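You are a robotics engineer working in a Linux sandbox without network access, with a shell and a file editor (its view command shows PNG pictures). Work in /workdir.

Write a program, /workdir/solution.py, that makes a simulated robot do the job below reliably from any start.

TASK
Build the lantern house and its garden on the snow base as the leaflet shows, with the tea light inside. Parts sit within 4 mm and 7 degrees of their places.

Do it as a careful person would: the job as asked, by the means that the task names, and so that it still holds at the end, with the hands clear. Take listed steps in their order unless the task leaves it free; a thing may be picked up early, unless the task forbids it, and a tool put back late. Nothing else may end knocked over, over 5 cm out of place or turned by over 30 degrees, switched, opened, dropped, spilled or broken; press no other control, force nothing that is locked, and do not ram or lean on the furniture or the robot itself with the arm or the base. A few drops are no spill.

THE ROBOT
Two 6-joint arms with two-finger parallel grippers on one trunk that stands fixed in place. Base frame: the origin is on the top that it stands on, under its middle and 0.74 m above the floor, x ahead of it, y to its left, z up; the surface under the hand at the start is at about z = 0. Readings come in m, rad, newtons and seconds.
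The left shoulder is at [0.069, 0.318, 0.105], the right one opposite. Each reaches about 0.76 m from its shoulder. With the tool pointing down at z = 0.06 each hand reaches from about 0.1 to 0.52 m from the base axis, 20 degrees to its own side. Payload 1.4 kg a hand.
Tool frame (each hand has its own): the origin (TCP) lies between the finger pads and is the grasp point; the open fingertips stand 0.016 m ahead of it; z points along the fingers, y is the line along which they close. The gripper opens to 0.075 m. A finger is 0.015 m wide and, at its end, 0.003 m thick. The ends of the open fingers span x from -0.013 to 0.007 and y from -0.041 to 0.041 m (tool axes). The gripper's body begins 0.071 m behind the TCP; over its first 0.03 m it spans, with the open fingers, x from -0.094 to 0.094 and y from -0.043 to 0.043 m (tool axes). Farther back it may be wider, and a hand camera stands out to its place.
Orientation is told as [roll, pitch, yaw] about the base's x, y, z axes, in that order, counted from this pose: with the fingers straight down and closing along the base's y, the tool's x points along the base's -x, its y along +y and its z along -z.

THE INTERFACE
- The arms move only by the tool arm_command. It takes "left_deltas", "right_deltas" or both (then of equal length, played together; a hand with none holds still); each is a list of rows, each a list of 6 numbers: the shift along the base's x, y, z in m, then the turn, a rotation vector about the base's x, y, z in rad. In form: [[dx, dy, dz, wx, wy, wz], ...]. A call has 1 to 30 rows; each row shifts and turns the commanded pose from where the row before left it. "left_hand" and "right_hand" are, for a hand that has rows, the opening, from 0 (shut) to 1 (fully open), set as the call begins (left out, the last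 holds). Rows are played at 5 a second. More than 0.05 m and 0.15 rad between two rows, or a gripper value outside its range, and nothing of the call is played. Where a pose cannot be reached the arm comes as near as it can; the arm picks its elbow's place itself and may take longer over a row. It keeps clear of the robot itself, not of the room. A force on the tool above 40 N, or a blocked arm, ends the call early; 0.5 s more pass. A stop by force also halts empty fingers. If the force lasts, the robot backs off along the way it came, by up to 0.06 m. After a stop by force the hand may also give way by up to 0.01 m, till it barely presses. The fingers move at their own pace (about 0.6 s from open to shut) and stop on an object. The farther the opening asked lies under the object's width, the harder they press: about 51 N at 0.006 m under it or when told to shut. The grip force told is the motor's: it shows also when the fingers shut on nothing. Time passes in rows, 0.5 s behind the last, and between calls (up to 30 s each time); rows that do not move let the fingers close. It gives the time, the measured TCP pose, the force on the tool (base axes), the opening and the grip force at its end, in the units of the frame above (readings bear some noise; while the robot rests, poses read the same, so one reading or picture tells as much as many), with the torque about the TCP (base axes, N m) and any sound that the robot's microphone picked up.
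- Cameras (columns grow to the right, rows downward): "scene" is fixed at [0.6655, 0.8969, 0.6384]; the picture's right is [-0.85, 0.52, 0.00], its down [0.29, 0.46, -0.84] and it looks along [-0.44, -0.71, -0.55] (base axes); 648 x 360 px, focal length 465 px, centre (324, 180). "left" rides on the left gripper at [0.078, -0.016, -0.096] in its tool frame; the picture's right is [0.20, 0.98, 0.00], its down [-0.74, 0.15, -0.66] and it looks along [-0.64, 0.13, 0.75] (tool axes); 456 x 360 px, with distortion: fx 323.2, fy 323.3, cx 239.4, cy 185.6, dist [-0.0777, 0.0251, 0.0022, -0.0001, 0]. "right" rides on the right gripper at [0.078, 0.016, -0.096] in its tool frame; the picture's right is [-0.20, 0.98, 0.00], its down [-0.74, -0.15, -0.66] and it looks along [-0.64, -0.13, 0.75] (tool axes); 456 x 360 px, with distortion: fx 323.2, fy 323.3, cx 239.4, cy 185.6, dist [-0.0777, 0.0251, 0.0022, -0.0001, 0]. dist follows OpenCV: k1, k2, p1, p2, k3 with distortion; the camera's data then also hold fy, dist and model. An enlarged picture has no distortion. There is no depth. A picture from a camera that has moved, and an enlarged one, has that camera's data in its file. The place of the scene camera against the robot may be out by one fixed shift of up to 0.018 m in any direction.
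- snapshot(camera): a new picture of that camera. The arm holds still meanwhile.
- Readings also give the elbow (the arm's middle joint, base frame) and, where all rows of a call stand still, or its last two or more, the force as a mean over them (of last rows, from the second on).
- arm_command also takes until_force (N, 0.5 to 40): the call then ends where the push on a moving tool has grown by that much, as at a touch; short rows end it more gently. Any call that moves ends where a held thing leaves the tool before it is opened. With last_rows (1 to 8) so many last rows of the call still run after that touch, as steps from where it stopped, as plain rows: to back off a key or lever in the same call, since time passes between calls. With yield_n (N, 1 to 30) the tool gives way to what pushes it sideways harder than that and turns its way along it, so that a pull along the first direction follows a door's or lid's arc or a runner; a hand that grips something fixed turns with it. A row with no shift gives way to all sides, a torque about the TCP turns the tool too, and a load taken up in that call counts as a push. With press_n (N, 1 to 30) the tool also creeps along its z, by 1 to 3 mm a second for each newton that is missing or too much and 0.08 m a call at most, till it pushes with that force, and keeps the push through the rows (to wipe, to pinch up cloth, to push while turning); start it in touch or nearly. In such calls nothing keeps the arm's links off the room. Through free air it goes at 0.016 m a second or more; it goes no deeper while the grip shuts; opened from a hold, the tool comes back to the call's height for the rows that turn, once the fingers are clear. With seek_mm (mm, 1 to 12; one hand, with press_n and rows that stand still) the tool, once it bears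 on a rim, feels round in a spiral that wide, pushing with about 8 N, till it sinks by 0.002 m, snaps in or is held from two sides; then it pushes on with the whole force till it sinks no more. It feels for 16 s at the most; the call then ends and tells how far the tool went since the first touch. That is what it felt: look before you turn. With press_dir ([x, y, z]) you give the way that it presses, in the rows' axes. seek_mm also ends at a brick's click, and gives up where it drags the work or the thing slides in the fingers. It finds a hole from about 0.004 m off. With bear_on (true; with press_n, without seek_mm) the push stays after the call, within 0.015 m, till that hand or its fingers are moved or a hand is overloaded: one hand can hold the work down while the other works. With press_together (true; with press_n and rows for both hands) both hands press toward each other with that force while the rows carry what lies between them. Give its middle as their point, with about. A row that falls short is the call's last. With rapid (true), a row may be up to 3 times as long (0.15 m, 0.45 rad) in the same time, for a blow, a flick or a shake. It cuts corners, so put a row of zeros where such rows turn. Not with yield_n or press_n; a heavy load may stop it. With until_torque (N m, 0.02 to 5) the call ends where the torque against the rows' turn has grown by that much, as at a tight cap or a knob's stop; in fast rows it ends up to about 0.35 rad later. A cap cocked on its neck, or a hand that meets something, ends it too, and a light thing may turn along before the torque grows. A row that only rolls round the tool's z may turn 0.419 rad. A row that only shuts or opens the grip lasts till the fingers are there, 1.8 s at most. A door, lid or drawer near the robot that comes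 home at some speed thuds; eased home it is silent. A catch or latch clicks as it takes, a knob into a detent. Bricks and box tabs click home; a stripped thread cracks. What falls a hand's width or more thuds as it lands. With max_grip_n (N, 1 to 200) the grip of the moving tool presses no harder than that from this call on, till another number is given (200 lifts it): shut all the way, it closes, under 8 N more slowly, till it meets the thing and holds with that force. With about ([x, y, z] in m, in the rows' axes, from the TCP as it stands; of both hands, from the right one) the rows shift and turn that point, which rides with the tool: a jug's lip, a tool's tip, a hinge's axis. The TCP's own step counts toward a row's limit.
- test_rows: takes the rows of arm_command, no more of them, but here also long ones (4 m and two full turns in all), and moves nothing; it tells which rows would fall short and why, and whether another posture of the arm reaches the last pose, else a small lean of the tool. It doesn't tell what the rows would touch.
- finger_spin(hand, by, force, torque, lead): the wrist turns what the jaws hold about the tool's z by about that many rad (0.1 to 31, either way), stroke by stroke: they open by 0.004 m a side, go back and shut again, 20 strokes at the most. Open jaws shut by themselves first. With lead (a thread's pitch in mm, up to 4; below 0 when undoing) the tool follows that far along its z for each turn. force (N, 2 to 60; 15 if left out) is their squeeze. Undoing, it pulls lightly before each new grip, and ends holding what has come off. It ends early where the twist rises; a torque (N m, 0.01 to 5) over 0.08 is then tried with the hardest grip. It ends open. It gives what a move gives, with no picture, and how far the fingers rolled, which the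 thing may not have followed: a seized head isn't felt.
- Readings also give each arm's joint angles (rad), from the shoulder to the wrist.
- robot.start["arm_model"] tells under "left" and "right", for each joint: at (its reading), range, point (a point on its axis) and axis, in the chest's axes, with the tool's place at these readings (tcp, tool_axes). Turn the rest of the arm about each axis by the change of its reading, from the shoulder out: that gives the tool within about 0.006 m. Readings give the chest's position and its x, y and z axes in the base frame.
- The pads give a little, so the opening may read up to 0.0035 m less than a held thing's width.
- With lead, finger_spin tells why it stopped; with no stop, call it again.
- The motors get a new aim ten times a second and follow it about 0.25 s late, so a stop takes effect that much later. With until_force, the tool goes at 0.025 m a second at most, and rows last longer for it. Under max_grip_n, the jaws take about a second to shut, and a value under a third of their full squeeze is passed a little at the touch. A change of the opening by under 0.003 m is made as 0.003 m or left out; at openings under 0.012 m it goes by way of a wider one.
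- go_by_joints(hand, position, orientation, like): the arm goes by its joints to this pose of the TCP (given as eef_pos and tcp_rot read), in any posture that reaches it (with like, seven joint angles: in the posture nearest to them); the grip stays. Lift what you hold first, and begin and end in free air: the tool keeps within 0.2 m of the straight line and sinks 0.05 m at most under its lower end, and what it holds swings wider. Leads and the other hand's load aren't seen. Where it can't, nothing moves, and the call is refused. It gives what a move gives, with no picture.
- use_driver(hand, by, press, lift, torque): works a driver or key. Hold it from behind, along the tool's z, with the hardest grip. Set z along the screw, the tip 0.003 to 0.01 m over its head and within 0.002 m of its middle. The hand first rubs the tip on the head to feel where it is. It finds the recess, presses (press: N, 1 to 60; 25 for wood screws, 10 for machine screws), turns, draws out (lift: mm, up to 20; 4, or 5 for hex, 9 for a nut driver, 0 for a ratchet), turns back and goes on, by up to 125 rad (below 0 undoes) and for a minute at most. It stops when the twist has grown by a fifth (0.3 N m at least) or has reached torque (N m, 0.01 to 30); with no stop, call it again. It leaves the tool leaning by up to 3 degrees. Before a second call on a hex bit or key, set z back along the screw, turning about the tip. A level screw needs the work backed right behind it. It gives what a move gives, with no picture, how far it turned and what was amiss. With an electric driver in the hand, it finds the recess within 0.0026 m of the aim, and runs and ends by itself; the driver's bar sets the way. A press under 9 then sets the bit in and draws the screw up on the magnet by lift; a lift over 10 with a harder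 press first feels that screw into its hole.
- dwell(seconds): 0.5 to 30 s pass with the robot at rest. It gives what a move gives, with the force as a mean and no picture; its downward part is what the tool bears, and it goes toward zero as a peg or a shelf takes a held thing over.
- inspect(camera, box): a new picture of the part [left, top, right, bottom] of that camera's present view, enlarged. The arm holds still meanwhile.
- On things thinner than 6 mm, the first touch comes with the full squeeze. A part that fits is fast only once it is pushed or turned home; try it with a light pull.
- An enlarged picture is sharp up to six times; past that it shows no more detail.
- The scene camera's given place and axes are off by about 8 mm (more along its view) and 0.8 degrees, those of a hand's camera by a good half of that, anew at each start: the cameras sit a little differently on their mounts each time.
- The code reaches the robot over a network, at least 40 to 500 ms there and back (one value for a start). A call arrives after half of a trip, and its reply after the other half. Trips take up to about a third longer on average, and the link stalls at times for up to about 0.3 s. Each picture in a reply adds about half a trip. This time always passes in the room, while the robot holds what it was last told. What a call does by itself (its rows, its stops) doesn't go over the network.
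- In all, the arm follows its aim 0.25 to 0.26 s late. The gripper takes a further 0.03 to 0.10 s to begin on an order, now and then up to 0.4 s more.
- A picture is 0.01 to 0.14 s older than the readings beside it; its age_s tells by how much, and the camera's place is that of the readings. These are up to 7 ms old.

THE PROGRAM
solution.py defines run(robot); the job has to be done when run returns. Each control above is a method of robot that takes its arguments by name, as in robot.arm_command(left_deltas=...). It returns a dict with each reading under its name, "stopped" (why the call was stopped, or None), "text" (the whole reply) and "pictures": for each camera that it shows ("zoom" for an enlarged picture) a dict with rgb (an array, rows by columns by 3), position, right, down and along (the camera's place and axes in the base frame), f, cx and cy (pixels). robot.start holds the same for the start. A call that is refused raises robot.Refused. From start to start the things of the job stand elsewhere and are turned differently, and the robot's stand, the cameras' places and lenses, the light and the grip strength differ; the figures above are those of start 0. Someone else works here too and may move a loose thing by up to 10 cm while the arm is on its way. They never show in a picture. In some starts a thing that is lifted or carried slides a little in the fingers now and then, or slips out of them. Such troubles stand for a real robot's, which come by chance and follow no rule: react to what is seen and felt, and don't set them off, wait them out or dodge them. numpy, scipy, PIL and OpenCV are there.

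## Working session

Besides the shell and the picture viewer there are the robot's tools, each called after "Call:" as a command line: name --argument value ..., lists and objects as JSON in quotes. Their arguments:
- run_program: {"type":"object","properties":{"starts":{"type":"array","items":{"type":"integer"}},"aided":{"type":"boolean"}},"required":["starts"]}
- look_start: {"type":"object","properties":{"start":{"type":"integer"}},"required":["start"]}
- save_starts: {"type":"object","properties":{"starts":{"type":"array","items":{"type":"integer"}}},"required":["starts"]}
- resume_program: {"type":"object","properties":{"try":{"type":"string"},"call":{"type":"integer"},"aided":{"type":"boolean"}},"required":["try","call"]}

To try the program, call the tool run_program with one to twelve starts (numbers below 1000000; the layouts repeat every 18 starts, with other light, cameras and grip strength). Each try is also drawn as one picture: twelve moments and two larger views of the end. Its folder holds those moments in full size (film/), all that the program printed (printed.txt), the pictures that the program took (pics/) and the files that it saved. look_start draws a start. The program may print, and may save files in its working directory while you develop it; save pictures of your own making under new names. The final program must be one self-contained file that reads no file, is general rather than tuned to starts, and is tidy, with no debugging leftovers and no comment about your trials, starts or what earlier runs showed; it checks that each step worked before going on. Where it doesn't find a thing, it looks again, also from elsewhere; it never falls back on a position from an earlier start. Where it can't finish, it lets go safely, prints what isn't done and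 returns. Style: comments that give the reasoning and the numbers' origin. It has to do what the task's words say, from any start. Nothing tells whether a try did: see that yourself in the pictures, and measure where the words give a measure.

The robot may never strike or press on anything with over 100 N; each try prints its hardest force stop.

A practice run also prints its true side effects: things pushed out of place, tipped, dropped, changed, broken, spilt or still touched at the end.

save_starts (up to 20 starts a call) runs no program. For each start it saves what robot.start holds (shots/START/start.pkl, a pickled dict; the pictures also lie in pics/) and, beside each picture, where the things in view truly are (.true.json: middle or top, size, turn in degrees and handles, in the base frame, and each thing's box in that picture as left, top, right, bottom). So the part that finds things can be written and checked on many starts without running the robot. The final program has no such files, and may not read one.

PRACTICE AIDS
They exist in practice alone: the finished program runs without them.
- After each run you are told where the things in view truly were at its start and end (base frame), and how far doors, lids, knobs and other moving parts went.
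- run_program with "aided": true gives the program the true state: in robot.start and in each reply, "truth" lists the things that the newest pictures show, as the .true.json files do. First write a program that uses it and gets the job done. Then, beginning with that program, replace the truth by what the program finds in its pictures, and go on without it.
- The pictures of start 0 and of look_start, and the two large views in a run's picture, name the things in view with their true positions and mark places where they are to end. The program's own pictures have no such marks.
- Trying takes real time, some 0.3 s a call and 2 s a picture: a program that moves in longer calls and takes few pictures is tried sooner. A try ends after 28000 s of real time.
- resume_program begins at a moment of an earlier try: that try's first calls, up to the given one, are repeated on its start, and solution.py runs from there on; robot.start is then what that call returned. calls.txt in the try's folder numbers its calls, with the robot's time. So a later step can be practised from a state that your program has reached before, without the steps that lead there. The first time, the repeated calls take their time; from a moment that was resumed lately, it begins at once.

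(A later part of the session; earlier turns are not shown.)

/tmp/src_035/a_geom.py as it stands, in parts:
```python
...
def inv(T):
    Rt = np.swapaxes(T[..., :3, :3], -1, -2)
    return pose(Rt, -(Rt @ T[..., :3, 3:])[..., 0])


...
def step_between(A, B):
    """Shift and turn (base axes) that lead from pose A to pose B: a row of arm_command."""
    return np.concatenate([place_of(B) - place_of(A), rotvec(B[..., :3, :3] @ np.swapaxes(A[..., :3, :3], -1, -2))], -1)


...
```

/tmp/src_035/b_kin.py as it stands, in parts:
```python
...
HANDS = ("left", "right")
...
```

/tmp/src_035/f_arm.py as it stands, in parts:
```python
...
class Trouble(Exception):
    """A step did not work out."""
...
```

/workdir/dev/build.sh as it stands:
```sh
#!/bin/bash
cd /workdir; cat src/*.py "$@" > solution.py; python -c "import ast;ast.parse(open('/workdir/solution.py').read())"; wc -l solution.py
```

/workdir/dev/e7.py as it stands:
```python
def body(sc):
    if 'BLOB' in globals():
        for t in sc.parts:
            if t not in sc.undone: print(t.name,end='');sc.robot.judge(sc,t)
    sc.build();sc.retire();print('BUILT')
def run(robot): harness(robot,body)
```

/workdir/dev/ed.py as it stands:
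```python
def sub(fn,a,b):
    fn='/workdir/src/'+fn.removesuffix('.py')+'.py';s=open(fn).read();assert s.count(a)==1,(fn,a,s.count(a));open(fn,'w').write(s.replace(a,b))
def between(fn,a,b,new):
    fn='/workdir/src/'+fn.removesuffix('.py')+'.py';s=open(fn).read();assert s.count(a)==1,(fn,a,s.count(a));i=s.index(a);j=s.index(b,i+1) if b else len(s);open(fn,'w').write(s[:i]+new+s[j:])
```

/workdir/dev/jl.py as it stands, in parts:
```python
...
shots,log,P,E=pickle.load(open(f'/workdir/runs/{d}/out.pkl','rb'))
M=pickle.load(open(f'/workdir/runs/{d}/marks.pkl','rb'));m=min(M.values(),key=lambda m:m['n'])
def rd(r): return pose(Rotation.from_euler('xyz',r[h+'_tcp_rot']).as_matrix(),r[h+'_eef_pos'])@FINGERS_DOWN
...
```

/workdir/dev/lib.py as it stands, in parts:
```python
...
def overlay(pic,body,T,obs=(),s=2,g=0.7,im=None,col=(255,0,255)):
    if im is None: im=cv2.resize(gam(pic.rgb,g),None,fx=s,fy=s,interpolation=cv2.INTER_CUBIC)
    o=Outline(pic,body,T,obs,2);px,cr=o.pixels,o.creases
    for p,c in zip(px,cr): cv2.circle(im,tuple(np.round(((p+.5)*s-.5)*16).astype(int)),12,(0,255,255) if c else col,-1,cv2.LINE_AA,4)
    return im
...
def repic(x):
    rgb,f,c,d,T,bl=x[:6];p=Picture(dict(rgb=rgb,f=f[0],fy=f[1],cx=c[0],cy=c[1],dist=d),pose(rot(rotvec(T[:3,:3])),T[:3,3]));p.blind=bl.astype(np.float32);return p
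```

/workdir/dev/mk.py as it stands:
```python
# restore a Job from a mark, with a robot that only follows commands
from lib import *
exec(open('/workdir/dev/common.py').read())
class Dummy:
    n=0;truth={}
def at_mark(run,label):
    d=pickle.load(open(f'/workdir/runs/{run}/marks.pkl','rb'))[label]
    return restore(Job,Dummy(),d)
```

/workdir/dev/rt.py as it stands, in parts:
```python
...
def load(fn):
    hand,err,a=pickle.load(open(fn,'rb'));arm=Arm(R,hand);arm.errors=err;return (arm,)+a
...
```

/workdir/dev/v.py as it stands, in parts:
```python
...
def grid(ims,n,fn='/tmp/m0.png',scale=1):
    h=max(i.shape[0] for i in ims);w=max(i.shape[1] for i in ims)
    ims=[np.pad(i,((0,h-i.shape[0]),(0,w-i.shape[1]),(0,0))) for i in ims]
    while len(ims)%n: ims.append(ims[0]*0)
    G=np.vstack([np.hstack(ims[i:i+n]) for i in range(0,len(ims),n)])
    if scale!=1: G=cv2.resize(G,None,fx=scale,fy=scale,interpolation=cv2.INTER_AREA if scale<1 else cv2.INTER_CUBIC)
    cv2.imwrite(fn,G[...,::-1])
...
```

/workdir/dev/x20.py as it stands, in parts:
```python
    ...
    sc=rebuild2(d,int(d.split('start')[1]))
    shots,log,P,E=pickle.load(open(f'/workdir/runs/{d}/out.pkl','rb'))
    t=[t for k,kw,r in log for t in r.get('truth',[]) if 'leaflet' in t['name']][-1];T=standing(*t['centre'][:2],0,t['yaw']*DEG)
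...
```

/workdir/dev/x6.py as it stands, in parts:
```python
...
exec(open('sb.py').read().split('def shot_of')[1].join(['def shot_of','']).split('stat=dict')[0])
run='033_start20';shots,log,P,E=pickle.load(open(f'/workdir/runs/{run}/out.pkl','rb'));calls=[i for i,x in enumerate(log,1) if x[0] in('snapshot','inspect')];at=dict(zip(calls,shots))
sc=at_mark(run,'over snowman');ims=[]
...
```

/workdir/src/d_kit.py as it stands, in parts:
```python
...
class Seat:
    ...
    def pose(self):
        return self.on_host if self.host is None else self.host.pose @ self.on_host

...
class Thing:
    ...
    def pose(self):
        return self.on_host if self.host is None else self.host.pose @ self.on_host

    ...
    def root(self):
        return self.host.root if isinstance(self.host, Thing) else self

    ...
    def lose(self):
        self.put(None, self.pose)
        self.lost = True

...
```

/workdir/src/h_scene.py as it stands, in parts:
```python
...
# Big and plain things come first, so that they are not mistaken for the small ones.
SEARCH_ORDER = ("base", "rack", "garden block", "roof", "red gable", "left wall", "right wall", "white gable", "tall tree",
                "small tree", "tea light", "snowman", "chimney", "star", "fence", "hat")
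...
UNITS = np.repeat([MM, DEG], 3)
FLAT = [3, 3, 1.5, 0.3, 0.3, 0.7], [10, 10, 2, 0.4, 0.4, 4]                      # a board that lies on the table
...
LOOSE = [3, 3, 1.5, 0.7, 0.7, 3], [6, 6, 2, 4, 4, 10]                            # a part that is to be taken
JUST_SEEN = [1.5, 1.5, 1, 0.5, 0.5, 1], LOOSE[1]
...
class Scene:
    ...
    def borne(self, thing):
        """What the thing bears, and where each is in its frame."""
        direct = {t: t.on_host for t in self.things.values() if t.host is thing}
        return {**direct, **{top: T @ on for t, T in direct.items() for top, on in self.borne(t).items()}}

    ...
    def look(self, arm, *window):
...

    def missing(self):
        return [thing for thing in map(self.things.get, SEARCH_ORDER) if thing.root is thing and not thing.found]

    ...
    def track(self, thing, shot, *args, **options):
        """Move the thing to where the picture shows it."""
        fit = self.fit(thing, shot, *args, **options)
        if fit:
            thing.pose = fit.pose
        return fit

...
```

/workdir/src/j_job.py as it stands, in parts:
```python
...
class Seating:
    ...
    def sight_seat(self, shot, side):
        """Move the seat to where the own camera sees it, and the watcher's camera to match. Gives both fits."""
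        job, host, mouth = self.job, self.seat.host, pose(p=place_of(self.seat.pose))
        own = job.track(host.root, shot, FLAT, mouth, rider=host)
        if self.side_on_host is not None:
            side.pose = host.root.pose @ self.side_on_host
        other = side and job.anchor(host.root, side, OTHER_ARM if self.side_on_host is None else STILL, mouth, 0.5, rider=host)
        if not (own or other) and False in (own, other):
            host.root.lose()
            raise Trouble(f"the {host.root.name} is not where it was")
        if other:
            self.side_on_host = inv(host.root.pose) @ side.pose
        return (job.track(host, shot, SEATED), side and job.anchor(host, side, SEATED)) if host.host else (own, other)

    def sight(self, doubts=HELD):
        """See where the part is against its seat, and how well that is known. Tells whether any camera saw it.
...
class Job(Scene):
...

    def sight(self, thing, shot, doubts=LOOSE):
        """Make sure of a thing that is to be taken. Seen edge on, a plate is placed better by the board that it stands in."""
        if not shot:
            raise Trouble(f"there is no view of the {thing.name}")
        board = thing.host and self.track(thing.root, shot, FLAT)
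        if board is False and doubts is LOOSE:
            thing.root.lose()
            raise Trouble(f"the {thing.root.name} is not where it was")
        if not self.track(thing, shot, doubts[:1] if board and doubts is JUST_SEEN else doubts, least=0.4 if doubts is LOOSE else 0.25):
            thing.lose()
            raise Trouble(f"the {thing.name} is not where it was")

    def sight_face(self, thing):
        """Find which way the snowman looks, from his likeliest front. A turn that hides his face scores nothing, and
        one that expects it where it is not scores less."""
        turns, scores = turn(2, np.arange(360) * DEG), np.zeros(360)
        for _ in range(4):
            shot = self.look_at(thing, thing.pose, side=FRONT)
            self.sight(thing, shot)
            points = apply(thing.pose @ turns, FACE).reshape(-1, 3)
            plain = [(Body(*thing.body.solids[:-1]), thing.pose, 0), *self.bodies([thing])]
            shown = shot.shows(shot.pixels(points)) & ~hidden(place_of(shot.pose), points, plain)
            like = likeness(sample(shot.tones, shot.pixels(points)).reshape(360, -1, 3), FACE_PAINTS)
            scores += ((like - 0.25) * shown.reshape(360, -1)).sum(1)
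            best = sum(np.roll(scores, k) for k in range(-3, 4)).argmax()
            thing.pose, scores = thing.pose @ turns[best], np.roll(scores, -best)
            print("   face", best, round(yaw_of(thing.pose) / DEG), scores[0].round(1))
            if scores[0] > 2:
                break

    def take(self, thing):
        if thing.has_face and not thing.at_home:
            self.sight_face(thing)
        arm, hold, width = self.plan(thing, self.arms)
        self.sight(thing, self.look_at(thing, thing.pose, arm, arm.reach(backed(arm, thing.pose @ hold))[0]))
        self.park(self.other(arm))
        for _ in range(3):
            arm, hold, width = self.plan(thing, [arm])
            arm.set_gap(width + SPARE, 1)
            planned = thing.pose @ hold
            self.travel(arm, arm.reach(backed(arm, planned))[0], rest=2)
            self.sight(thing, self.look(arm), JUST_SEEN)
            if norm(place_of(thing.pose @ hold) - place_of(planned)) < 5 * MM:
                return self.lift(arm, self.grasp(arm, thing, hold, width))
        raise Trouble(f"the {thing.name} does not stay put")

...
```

```bash
cd /workdir/dev; export OMP_NUM_THREADS=1; cat > x21.py <<'E'
from mk import *
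import io,contextlib
for d in sys.argv[1:]:
    shots,log,P,E=pickle.load(open(f'/workdir/runs/{d}/out.pkl','rb'));M=pickle.load(open(f'/workdir/runs/{d}/marks.pkl','rb'))
    calls=[i for i,x in enumerate(log,1) if x[0] in('snapshot','inspect')]
    for name in ['left wall','right wall','red gable','white gable','fence','star']:
        if name not in M: continue
        sc=at_mark(d,name);t=sc.things[name];ks=[k for k,c in enumerate(calls) if c>M[name]['n'] and any(f[0]==name for f in shots[k][10])][:2]
        if len(ks)<2: continue
        out=[]
        for k,doubts in zip(ks,(LOOSE,JUST_SEEN)):
            x=shots[k];p=repic(x);p.arm=sc.arms[HANDS.index(x[6])]
            f=io.StringIO()
            with contextlib.redirect_stdout(f):
                try: sc.sight(t,p,doubts)
                except Trouble as e: print(e)
        old=p.pose@[f for f in x[10] if f[0]==name][-1][1];g=pose(p=t.grips[0][0][:3,3])
        print(d[-2:],name,calls[k],'new-old',(step_between(np.eye(4),inv(old@g)@t.pose@g)/UNITS).round(1),' | '.join(l.split('[')[0][10:] for l in f.getvalue().splitlines()),round([f for f in x[10] if f[0]==name][-1][2],2))
E
python x21.py 036_start83 035_start36 035_start38 035_start41 035_start45 035_start47 035_start49 035_start51
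```

```text
Traceback (most recent call last):
  File "/workdir/dev/x21.py", line 8, in <module>
    sc=at_mark(d,name);t=sc.things[name];ks=[k for k,c in enumerate(calls) if c>M[name]['n'] and any(f[0]==name for f in shots[k][10])][:2]
                                                                                                                         ~~~~~^^^
IndexError: list index out of range
```

```bash
cd /workdir/dev; export OMP_NUM_THREADS=1; sed -i "s/for k,c in enumerate(calls) if c>/for k,c in enumerate(calls[:len(shots)]) if c>/" x21.py; python x21.py 036_start83 035_start36 035_start38 035_start41 035_start45 035_start47 035_start49 035_start51 | cut -c1-150
```

```text
83 red gable 118 new-old [ 1.8  0.4  0.7  1.3  0.6 -0.9]  rack  0.71 558  |  red gable  0.47 90  0.65
36 left wall 91 new-old [ 0.  -0.  -0.4  0.1 -0.3  0. ]  rack  0.74 588  |  left wall  0.57 93  0.57
36 right wall 121 new-old [-0.1 -0.1 -0.5  0.  -0.2  0.1]  rack  0.72 560  |  right wall  0.53 90  0.53
36 red gable 150 new-old [-0.7 -0.1 -0.6 -0.   0.  -0.1]  rack  0.75 393  |  red gable  0.75 142  0.75
36 white gable 179 new-old [-1.8 -0.2 -1.2 -0.1 -0.1 -0.1]  rack  0.76 247  |  white gable  0.96 140  0.96
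38 left wall 94 new-old [-0.7 -0.1 -0.7 -0.   0.2 -0.1]  rack  0.71 594  |  left wall  0.57 109  0.57
38 right wall 125 new-old [-0.1 -0.  -0.2 -0.   0.2 -0. ]  rack  0.71 594  |  right wall  0.57 108  0.57
38 red gable 156 new-old [-0.4 -1.4 -0.1 -1.2  0.3  2.5]  rack  0.7 397  |  red gable  0.48 92  0.52
38 white gable 199 new-old [-1.8 -0.1 -1.4 -0.   0.2 -0.1]  rack  0.63 212  |  white gable  0.61 88  0.58
38 fence 441 new-old [ 0.2  0.   0.3 -0.1 -0.1 -0. ]  rack  0.78 272  |  fence  0.68 106  0.66
38 star 370 new-old [ 0.6  1.1  1.8  1.7  1.3 -0.2]  garden block  0.0 0  |  star  0.0 0  | s not where it was 0.91
41 left wall 89 new-old [-0.   0.  -0.3  0.1 -0.2 -0.1]  rack  0.74 597  |  left wall  0.59 94  0.6
41 right wall 119 new-old [-0.1 -0.  -0.4  0.1 -0.1  0. ]  rack  0.78 667  |  right wall  0.61 95  0.62
41 red gable 148 new-old [0.4 0.1 0.3 0.  0.1 0. ]  rack  0.72 417  |  red gable  0.72 118  0.71
41 white gable 176 new-old [-0.4 -0.  -0.3 -0.1 -0.2 -0. ]  rack  0.76 270  |  white gable  0.94 134  0.94
45 left wall 112 new-old [ 0.6  0.1 -0.3  0.  -0.4 -0.1]  rack  0.7 540  |  left wall  0.69 97  0.65
45 right wall 142 new-old [-0.  -0.1 -2.1  0.4 -0.   0.1]  rack  0.67 610  |  right wall  0.72 122  0.7
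45 red gable 176 new-old [-7.3 -2.2 -1.  -4.7 -2.7 -5.1]  rack  0.84 391  |  red gable  0.71 113  0.85
45 white gable 212 new-old [ 2.2  0.3 -1.2 -0.1 -0.2 -0.1]  rack  0.93 253  |  white gable  0.94 101  0.92
45 star 412 new-old [ 0.1 -1.   0.1  1.5  0.  10.5]  garden block  0.78 124  |  star  0.62 91  0.67
47 left wall 90 new-old [-0.4 -0.  -0.3 -0.1  0.1 -0. ]  rack  0.6 474  |  left wall  0.53 101  0.53
47 right wall 122 new-old [-0.5 -0.1 -0.4 -0.1  0.1  0. ]  rack  0.69 546  |  right wall  0.54 102  0.54
47 red gable 153 new-old [-1.7  1.1 -0.8  3.  -0.8 -2.6]  rack  0.67 349  |  red gable  0.41 73  0.64
47 white gable 183 new-old [-0.3 -0.  -1.3 -0.3 -0.  -0.2]  rack  0.61 187  |  white gable  0.76 110  0.73
47 star 372 new-old [-0.5  0.  -0.9 -0.1  0.2  0.2]  garden block  0.81 191  |  star  0.76 57  0.81
49 left wall 90 new-old [-0.5 -0.1 -0.7 -0.1 -0.2  0. ]  rack  0.71 621  |  left wall  0.6 117  0.59
49 right wall 121 new-old [-0.3 -0.1 -0.9  0.  -0.2  0. ]  rack  0.75 643  |  right wall  0.61 103  0.61
49 red gable 151 new-old [-1.  -0.1 -0.7 -0.  -0.1 -0. ]  rack  0.63 397  |  red gable  0.52 100  0.52
49 white gable 183 new-old [ 1.   0.  -0.6  0.  -0.   0.1]  rack  0.66 245  |  white gable  0.79 98  0.78
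49 fence 432 new-old [-0.3 -0.1 -0.5 -0.2 -0.   0. ]  rack  0.59 227  |  fence  0.55 88  0.57
49 star 371 new-old [-0.4 -0.1  0.2 -0.   0.  -0. ]  garden block  0.88 105  |  star  0.85 122  0.83
51 left wall 102 new-old [ 1.6  0.2 -2.1  0.2 -0.8 -0.1]  rack  0.8 704  |  left wall  0.67 131  0.71
51 right wall 131 new-old [ 0.3  0.  -0.4  0.  -0.4 -0. ]  rack  0.83 701  |  right wall  0.7 137  0.69
51 red gable 160 new-old [ 1.7  0.2 -1.2  0.  -0.1 -0.1]  rack  0.87 435  |  red gable  0.74 131  0.77
51 white gable 193 new-old [ 2.   0.3 -1.3 -0.1  0.2 -0.1]  rack  0.93 257  |  white gable  0.91 128  0.91
```

```bash
cd /workdir/dev; export OMP_NUM_THREADS=1; cat > x22.py <<'E'
from mk import *
import io,contextlib
ims=[];name='red gable'
for d in sys.argv[1:]:
    shots,log,P,E=pickle.load(open(f'/workdir/runs/{d}/out.pkl','rb'));M=pickle.load(open(f'/workdir/runs/{d}/marks.pkl','rb'))
    calls=[i for i,x in enumerate(log,1) if x[0] in('snapshot','inspect')]
    sc=at_mark(d,name);t=sc.things[name];ks=[k for k,c in enumerate(calls[:len(shots)]) if c>M[name]['n'] and any(f[0]==name for f in shots[k][10])][:2]
    for k,doubts in zip(ks,(LOOSE,JUST_SEEN)):
        x=shots[k];p=repic(x);p.arm=sc.arms[HANDS.index(x[6])];sc.sight(t,p,doubts)
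    old=p.pose@[f for f in x[10] if f[0]==name][-1][1]
    im=overlay(p,t.body,old,s=3,col=(0,255,0));overlay(p,t.body,t.pose,s=3,im=im)
    for u in sc.borne(t.root):
        if u is not t: overlay(p,u.body,u.pose,s=3,im=im)
    ims.append(im[:700,380:1060])
grid(ims,2)
E
python x22.py 036_start83 035_start38 035_start45 035_start47
```

```text
   track l rack  0.92 552 [ 1.3 -1.2 -1.5] [-0.1 -0.  -0.2]
   track l red gable  0.89 191 [-0.2  0.  -0.3] [ 0.1  0.2 -0.3]
   track l rack  0.71 558 [-1.   0.3  0.7] [0.2 0.3 0.2]
   track l red gable  0.47 90 [-1.6  2.2 -0.2] [0.8 0.7 2. ]
   track l rack  0.84 375 [-2.4 -0.3 -0.2] [-0.1 -0.1  0. ]
   track l red gable  0.96 198 [ 0.1  0.1 -0.3] [ 0.   0.1 -0.1]
   track l rack  0.7 396 [ 1.8  0.5 -0.1] [ 0.3 -0.1  0.1]
   track l red gable  0.52 99 [-3.3  2.5  0.1] [0.8 1.4 3. ]
   track l rack  0.61 497 [-1.7  1.1 -0.1] [-0.3 -0.2 -0. ]
   track l red gable WIDE 0.9 186 [ 0.9  0.4 -0.3] [ 3.  -6.8  0. ]
   track l rack  0.84 392 [ 0.3 -0.8 -2.3] [0.3 0.1 0. ]
   track l red gable  0.71 113 [ 0.2 -0.2 -0.2] [ 0.1  0.  -0.1]
   track l rack  0.88 376 [1.7 1.9 0.5] [-0.1 -0.3  0.1]
   track l red gable  0.94 187 [-0.2  0.  -0.2] [ 0.1  0.2 -0.4]
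   track l rack  0.67 348 [-1.8 -0.1 -0.7] [0.5 0.3 0.1]
   track l red gable  0.41 73 [-1.   1.8 -0.1] [0.6 0.6 1.5]
```

View /tmp/m0.png

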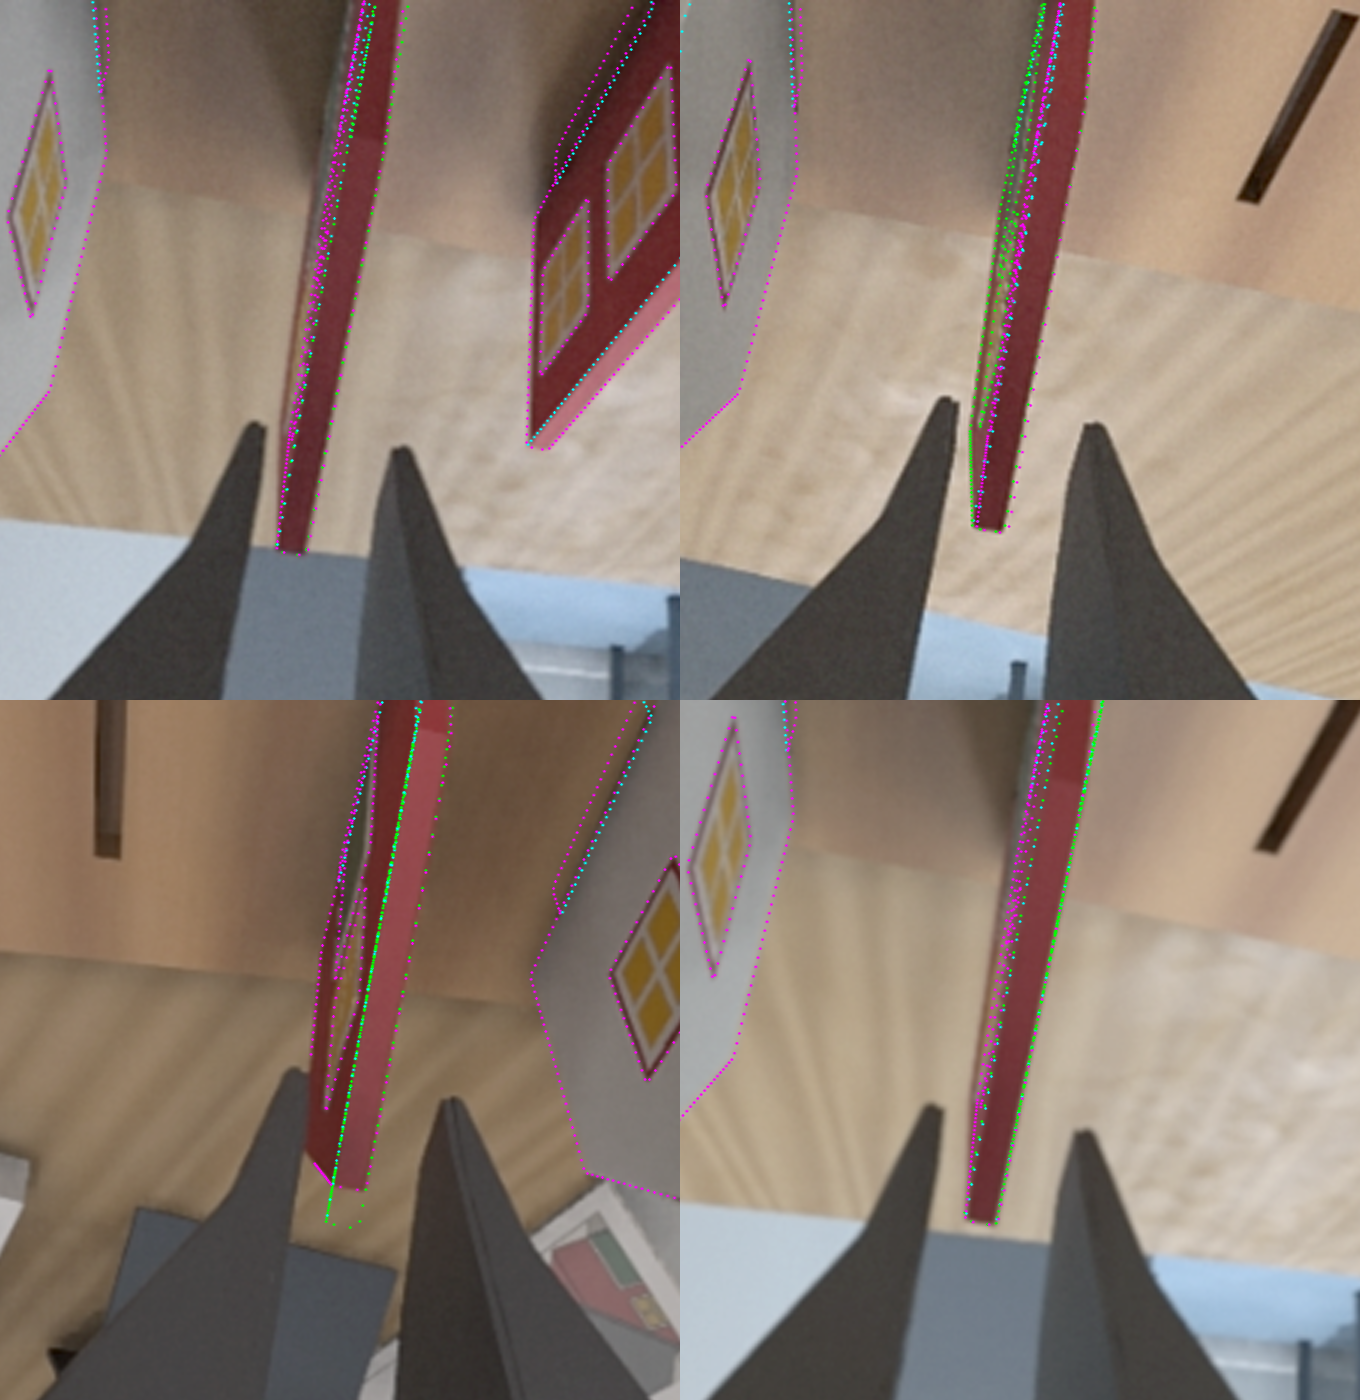

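```bash
cd /workdir/dev; python - <<'E'
from ed import *
between('j_job','    def sight(self, thing, shot, doubts=LOOSE):','    def sight_face','''    def sight(self, thing, shot):
        """Make sure of a thing that is to be taken, and of the board that it stands in."""
        if not shot:
            raise Trouble(f"there is no view of the {thing.name}")
        if thing.host and self.track(thing.root, shot, FLAT) is False:
            self.give_up(thing.root)
        if not self.track(thing, shot, LOOSE):
            self.give_up(thing)

    def sight_again(self, thing, shot):
        """From where the fingers come in, a plate is seen edge on; the board that it stands in places it better."""
        if not (thing.host and self.track(thing.root, shot, FLAT, rider=thing) or self.track(thing, shot, JUST_SEEN, least=0.25)):
            self.give_up(thing)

''')
sub('j_job','self.sight(thing, self.look(arm), JUST_SEEN)','self.sight_again(thing, self.look(arm))')
sub('j_job','''            host.root.lose()
            raise Trouble(f"the {host.root.name} is not where it was")
''','''            job.give_up(host.root)
''')
sub('h_scene','''    def missing(self):''','''    def give_up(self, thing):
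        thing.lose()
        raise Trouble(f"the {thing.name} is not where it was")

    def missing(self):''')
E
cd ..; dev/build.sh dev/common.py dev/e7.py
```

```text
2451 solution.py
```

Call:
run_program --starts '[54,56,58,60,61,63,65,67,59,70]' --aided true

```text
start 54: the program ran to its end; ended at 1336 s after 463 calls; force stops 0; side effects: lh tall is still touched; picture: runs/037_start54/film.png
truly, at the start (base frame, m): snow base middle [0.28, 0.32, 0.01], turned 131.0 degrees; battery tea light middle [0.142, 0.146, 0.019], turned 175.0 degrees; red door gable middle [0.491, 0.376, 0.066], turned -129.0 degrees; white back gable middle [0.533, 0.341, 0.066], turned -129.0 degrees; side wall middle [0.406, 0.445, 0.043], turned -129.0 degrees; side wall middle [0.448, 0.411, 0.043], turned -129.0 degrees; picket fence middle [0.363, 0.48, 0.029], turned -129.0 degrees; grey roof middle [0.467, 0.18, 0.04], turned -132.0 degrees; orange chimney middle [0.033, 0.16, 0.021], turned -120.0 degrees; tall fir tree middle [0.245, -0.149, 0.055], turned 54.0 degrees; small fir tree middle [0.059, 0.104, 0.038], turned 54.0 degrees; wooden snowman middle [0.299, 0.042, 0.038], turned 123.0 degrees; star post middle [0.196, -0.056, 0.063], turned -133.0 degrees; black top hat middle [0.259, 0.14, 0.009], turned -68.0 degrees; garden block middle [0.22, -0.03, 0.008], turned -133.0 degrees; lantern house leaflet middle [0.556, -0.004, 0.133], turned -135.0 degrees
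truly, at the end (base frame, m): snow base middle [0.28, 0.32, 0.01], turned 131.0 degrees; red door gable middle [0.304, 0.334, 0.07], turned 131.0 degrees; white back gable middle [0.193, 0.218, 0.015], turned 147.0 degrees; side wall middle [0.3, 0.274, 0.047], turned -139.0 degrees; side wall middle [0.244, 0.339, 0.047], turned -139.0 degrees; picket fence middle [0.363, 0.48, 0.029], turned -129.0 degrees; grey roof middle [0.212, 0.211, 0.054], turned -48.0 degrees; orange chimney middle [0.204, 0.201, 0.101], turned -124.0 degrees; tall fir tree middle [0.171, 0.052, 0.188], turned 25.0 degrees; small fir tree middle [0.059, 0.104, 0.038], turned 54.0 degrees; wooden snowman middle [0.299, 0.042, 0.038], turned 123.0 degrees; star post middle [0.196, -0.056, 0.063], turned -133.0 degrees; black top hat middle [0.259, 0.14, 0.009], turned -68.0 degrees; garden block middle [0.22, -0.03, 0.008], turned -133.0 degrees; lantern house leaflet middle [0.566, 0.013, 0.133], turned -136.0 degrees
 arm stopped: stopped in row 6 (left hand): the held thing left the tool; the commanded pose is now the measured one; trying again
   track l tall tree WIDE 0.02 4 [16.5 -6.3  0.2] [0. 0. 0.]
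find tall tree 0.07 0.09 [ 0.046  0.049 -0.   ]
find tall tree 0.05 0.01 [ 0.09  -0.007  0.001]
find tall tree 0.02 0.07 [0.05 0.05 0.  ]
find tall tree 0.04 0.08 [ 0.034 -0.06   0.026]
find tall tree 0.09 0.08 [0.059 0.014 0.026]
  WATCH 362 roof (array([0.271, 0.305, 0.113]), 0) -> [0.273 0.307 0.113] 0 -49.0
find tall tree 0.04 0.1 [ 0.023 -0.075  0.001]
find tall tree 0.04 0.09 [ 0.056 -0.037 -0.001]
find tall tree 0.03 0.0 [-0.009  0.015  0.026]
find tall tree 0.03 0.0 [-0.026 -0.009  0.024]
find tall tree 0.02 0.08 [0.061 0.061 0.001]
the tall tree is nowhere to be seen; trying again
   track r tall tree  0.0 0 [ 0.  -1.7 -0.3] [ 0. -0. -0.]
find tall tree 0.03 0.08 [ 0.039 -0.016  0.025]
find tall tree 0.04 0.09 [ 0.043 -0.062  0.027]
find tall tree 0.04 0.13 [ 0.066 -0.048  0.001]
  plan left 12.3 1 -5 
   track l tall tree WIDE 0.04 7 [11.2  1.7  0.3] [ 1.9 -2.3 -0.5]
the tall tree is not where it was; trying again
   track l tall tree WIDE 0.19 35 [22.6 -8.8  0.7] [ 0.  0. -0.]
find tall tree 0.1 0.08 [0.054 0.024 0.001]
find tall tree 0.05 0.0 [0.005 0.064 0.003]
find tall tree 0.02 0.0 [0.009 0.005 0.   ]
find tall tree 0.02 0.07 [0.037 0.066 0.001]
the tall tree is nowhere to be seen; trying again
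  WATCH 463 white gable (array([0.24 , 0.279, 0.07 ]), 0) -> [0.193 0.218 0.015] 102 147.0
  WATCH 463 roof (array([0.273, 0.307, 0.113]), 0) -> [0.212 0.211 0.054] 14 -48.0
  WATCH 463 chimney (array([0.271, 0.306, 0.162]), 0) -> [0.204 0.201 0.101] 14 -124.0
  WATCH 463 leaflet (array([ 0.556, -0.004,  0.133]), 0) -> [0.566 0.013 0.133] 0 -136.0
olution.py", line 1475, in go_to_any
    arm.play(rows, rest=2)
    ~~~~~~~~^^^^^^^^^^^^^^
  File "solution.py", line 1133, in play
    self.send(forward(self.hand, self.readings_of(np.array([*path] + [path[-1]] * rest))))
    ~~~~~~~~~^^^^^^^^^^^^^^^^^^^^^^^^^^^^^^^^^^^^^^^^^^^^^^^^^^^^^^^^^^^^^^^^^^^^^^^^^^^^^
  File "solution.py", line 1121, in send
    reply = self.robot.arm_command(**{self.hand + "_deltas": rows[first:first + 30]}, **options)
  File "solution.py", line 2400, in f
    if s.damaged and not globals().get('GO_ON'): raise RuntimeError('damaged '+s.damaged)
                                                 ^^^^^^^^^^^^^^^^^^^^^^^^^^^^^^^^^^^^^^^^
RuntimeError: damaged chimney

cpu 422 calls 463 pics 171

start 56: the program did not end by itself; ended at 1133 s after 369 calls; force stops 0; side effects: lh man is still touched; picture: runs/037_start56/film.png
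truly, at the start (base frame, m): snow base middle [0.316, 0.303, 0.01], turned -41.0 degrees; battery tea light middle [0.136, 0.25, 0.019], turned 159.0 degrees; red door gable middle [0.508, 0.407, 0.066], turned -124.0 degrees; white back gable middle [0.553, 0.377, 0.066], turned -124.0 degrees; side wall middle [0.416, 0.469, 0.043], turned -124.0 degrees; side wall middle [0.462, 0.438, 0.043], turned -124.0 degrees; picket fence middle [0.371, 0.499, 0.029], turned -124.0 degrees; grey roof middle [0.431, 0.12, 0.04], turned -135.0 degrees; orange chimney middle [0.174, 0.202, 0.021], turned 3.0 degrees; tall fir tree middle [0.287, 0.078, 0.055], turned -62.0 degrees; small fir tree middle [-0.039, 0.102, 0.038], turned -55.0 degrees; wooden snowman middle [0.22, 0.16, 0.038], turned 156.0 degrees; star post middle [0.198, -0.031, 0.063], turned -134.0 degrees; black top hat middle [0.083, -0.051, 0.009], turned -85.0 degrees; garden block middle [0.223, -0.006, 0.008], turned -134.0 degrees; lantern house leaflet middle [0.55, -0.005, 0.133], turned -136.0 degrees
truly, at the end (base frame, m): snow base middle [0.316, 0.303, 0.01], turned -41.0 degrees; red door gable middle [0.294, 0.286, 0.07], turned 139.0 degrees; white back gable middle [0.35, 0.35, 0.07], turned 139.0 degrees; picket fence middle [0.371, 0.499, 0.029], turned -124.0 degrees; grey roof middle [0.322, 0.318, 0.113], turned -41.0 degrees; orange chimney middle [0.322, 0.318, 0.162], turned 78.0 degrees; tall fir tree middle [0.272, 0.401, 0.065], turned 15.0 degrees; small fir tree middle [0.42, 0.279, 0.048], turned 154.0 degrees; wooden snowman middle [0.362, 0.216, 0.079], turned -41.0 degrees; star post middle [0.23, 0.354, 0.067], turned -41.0 degrees; black top hat middle [0.083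, -0.051, 0.009], turned -85.0 degrees; wall block middle [0.466, 0.435, 0.008], turned -124.0 degrees; garden block middle [0.223, -0.006, 0.008], turned -134.0 degrees; lantern house leaflet middle [0.55, -0.005, 0.133], turned -136.0 degrees
rk star 325 206
  plan left 2.1 0 20 
   track l garden block  0.93 213 [ 0.4  0.5 -0.5] [-0.2 -0.1  0. ]
   track l star  0.79 107 [ 0.6 -0.3 -0.3] [ 0.  -0.1  0.1]
  plan left 2.1 0 20 
   track l garden block  0.87 255 [ 2.8  0.6 -0.8] [-0.1 -0.2  0.2]
  grip [-0.   0.6  0.3 -0.2  0.4  0.1] gap 8.5 9.0
  watch 200 0.73 0.9 0.32 [ 0.51  0.83 -0.25] 0.4
   track l base  0.92 109 [ 2.6  3.1 -0.6] [ 0.1  0.  -0.2]
   track r base  0.76 120 [-3.7 -1.9  0.4] [0.1 0.  0.3]
   track r star  0.81 117 [1.6 0.1 0.9] [-0.6 -0.2 -0.1]
   track l star WIDE 0.38 12 [0.9 0.2 0.1] [-0.3 -1.2  0.2]
   fused [ 1.5  0.   1.  -0.4 -0.2 -0. ] [ 0.1  0.1 -0.  -0.2  0.  -0.1] 0.6
   = foot [ 6.3  3.7 21.4] true-est [-0. -1.  0.] tilt 4 4.0
# mark over star 339 216
   track l base  0.9 103 [-0.2  0.4  0.4] [0.1 0.  0.2]
   track r base  0.88 114 [0.6 0.2 0.5] [ 0.1  0.  -0. ]
   track r star  0.81 117 [ 0.3  0.8 -0.2] [-0.6  0.2 -0. ]
   track l star WIDE 0.52 16 [0.3 0.5 0.5] [-0.8 -1.3  0.2]
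   fused [ 0.2  0.4  0.  -0.4  0.1  0. ] [ 0.1  0.4 -0.3 -0.2  0.1 -0. ] 0.3
   = foot [0.1 1.1 3.6] true-est [ 0. -2. -0.] tilt 0 0.3
   dab [-0.  -0.1  0. ] [-0.4 -1.  -3.8] [0.7 0.3 0.6]
     on [ -0.4  -0.4 -10.2] [-0.3 -1.1 -1.1]
     on [ -0.2  -0.3 -10. ] [-0.5  1.   2.3]
   track l base  0.92 95 [ 0.3 -0.3  0.3] [ 0.1 -0.  -0.1]
   track r base  0.9 131 [0.5 0.  0.6] [ 0.1  0.  -0. ]
   track r star  0.84 108 [ 0.2  1.1 -0.4] [ 0.5  0.1 -0. ]
   track l star  0.11 3 [0.8 0.  0.5] [-0.2  0.  -0. ]
   fused [-0.   0.4 -0.1  0.3  0.1 -0. ] [ 0.2  0.7 -0.3  0.2 -0.   0. ] 0.3
   = foot [ -0.5   1.4 -10.1] true-est [ 1. -2.  1.] tilt 2 1.4
   home True [-0.5  1.4 -0.1] [-0.5  1.   2.3]
   track l base  0.94 118 [ 0.3  1.2 -0.1] [ 0.1 -0.   0.2]
   track r base  0.88 136 [0.3 0.  0.3] [ 0.  0. -0.]
   track r star  0.9 130 [ 0.8  2.1 -0.8] [-1.1  0.5  0. ]
   track l star  0.57 55 [-0.1 -0.5 -0.2] [ 0.2  0.2 -0. ]
   fused [ 0.1  0.1  0.8 -0.6  0.   0. ] [ 0.8  2.5 -1.3 -0.7  0.2  0. ] 1.1
   = foot [ 0.3 -0.3 -9.4] true-est [-1.  0. -0.] tilt 0 0.3
   sits True True [ 0.4 -0.1  0.6 -0.3  0.1 -0. ]
  TRUE [-0.  0.  1.] foot 0.01 tilt 0 yaw 0 base [0.316, 0.303] -41.0
# mark snowman 354 219
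   track r snowman  0.78 129 [-0.5 -0.7 -0.5] [-0.  -0.1  0.1]
   face 74 155 2.2
  plan left 0.8 0 15 
   track l snowman  0.85 144 [-1.7 -1.2  0.4] [ 0.   0.  -0.2]
  plan left 0.8 0 15 
   track l snowman  0.81 105 [1.5 2.1 0.2] [-0.1 -0.3 -0.1]
  grip [ 0.1 -0.4  0.1 -0.1  0.4  0.3] gap 33.9 36.0

start 58: the program ran to its end; ended at 880 s after 354 calls; force stops 0; side effects: lh roof is still touched; picture: runs/037_start58/film.png
truly, at the start (base frame, m): snow base middle [0.305, -0.064, 0.01], turned -88.0 degrees; battery tea light middle [0.478, 0.017, 0.019], turned -135.0 degrees; white back gable middle [0.384, 0.245, 0.066], turned -64.0 degrees; side wall middle [0.237, 0.172, 0.043], turned -64.0 degrees; side wall middle [0.286, 0.196, 0.043], turned -64.0 degrees; picket fence middle [0.187, 0.147, 0.029], turned -64.0 degrees; grey roof middle [0.475, -0.115, 0.04], turned 95.0 degrees; orange chimney middle [0.371, -0.433, 0.021], turned 167.0 degrees; tall fir tree middle [0.443, -0.446, 0.055], turned -104.0 degrees; small fir tree middle [0.157, -0.072, 0.038], turned -39.0 degrees; wooden snowman middle [0.563, -0.322, 0.038], turned 106.0 degrees; star post middle [0.39, -0.31, 0.063], turned -90.0 degrees; black top hat middle [0.154, -0.4, 0.009], turned 152.0 degrees; wall block middle [0.29, 0.198, 0.008], turned -64.0 degrees; garden block middle [0.39, -0.275, 0.008], turned -90.0 degrees; lantern house leaflet middle [0.646, -0.06, 0.133], turned -90.0 degrees
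truly, at the end (base frame, m): snow base middle [0.305, -0.064, 0.01], turned -88.0 degrees; red door gable middle [0.278, -0.06, 0.07], turned -88.0 degrees; white back gable middle [0.363, -0.058, 0.071], turned -88.0 degrees; side wall middle [0.319, -0.016, 0.047], turned 2.0 degrees; picket fence middle [0.186, 0.147, 0.029], turned -63.0 degrees; grey roof middle [0.321, -0.059, 0.115], turned 89.0 degrees; orange chimney middle [0.371, -0.433, 0.021], turned 167.0 degrees; tall fir tree middle [0.443, -0.446, 0.055], turned -104.0 degrees; small fir tree middle [0.157, -0.072, 0.038], turned -39.0 degrees; wooden snowman middle [0.563, -0.322, 0.038], turned 106.0 degrees; star post middle [0.39, -0.31, 0.063], turned -90.0 degrees; black top hat middle [0.154, -0.4, 0.009], turned 152.0 degrees; garden block middle [0.39, -0.275, 0.008], turned -90.0 degrees; wall block middle [0.289, 0.198, 0.008], turned -63.0 degrees; lantern house leaflet middle [0.646, -0.06, 0.133], turned -90.0 degrees
ble (array([ 0.362, -0.057,  0.07 ]), 1) -> [ 0.365 -0.057  0.07 ] 3 -88.0
   track r base WIDE 0.54 64 [-12.3   1.4  -3. ] [-0.2 -0.1  1.1]
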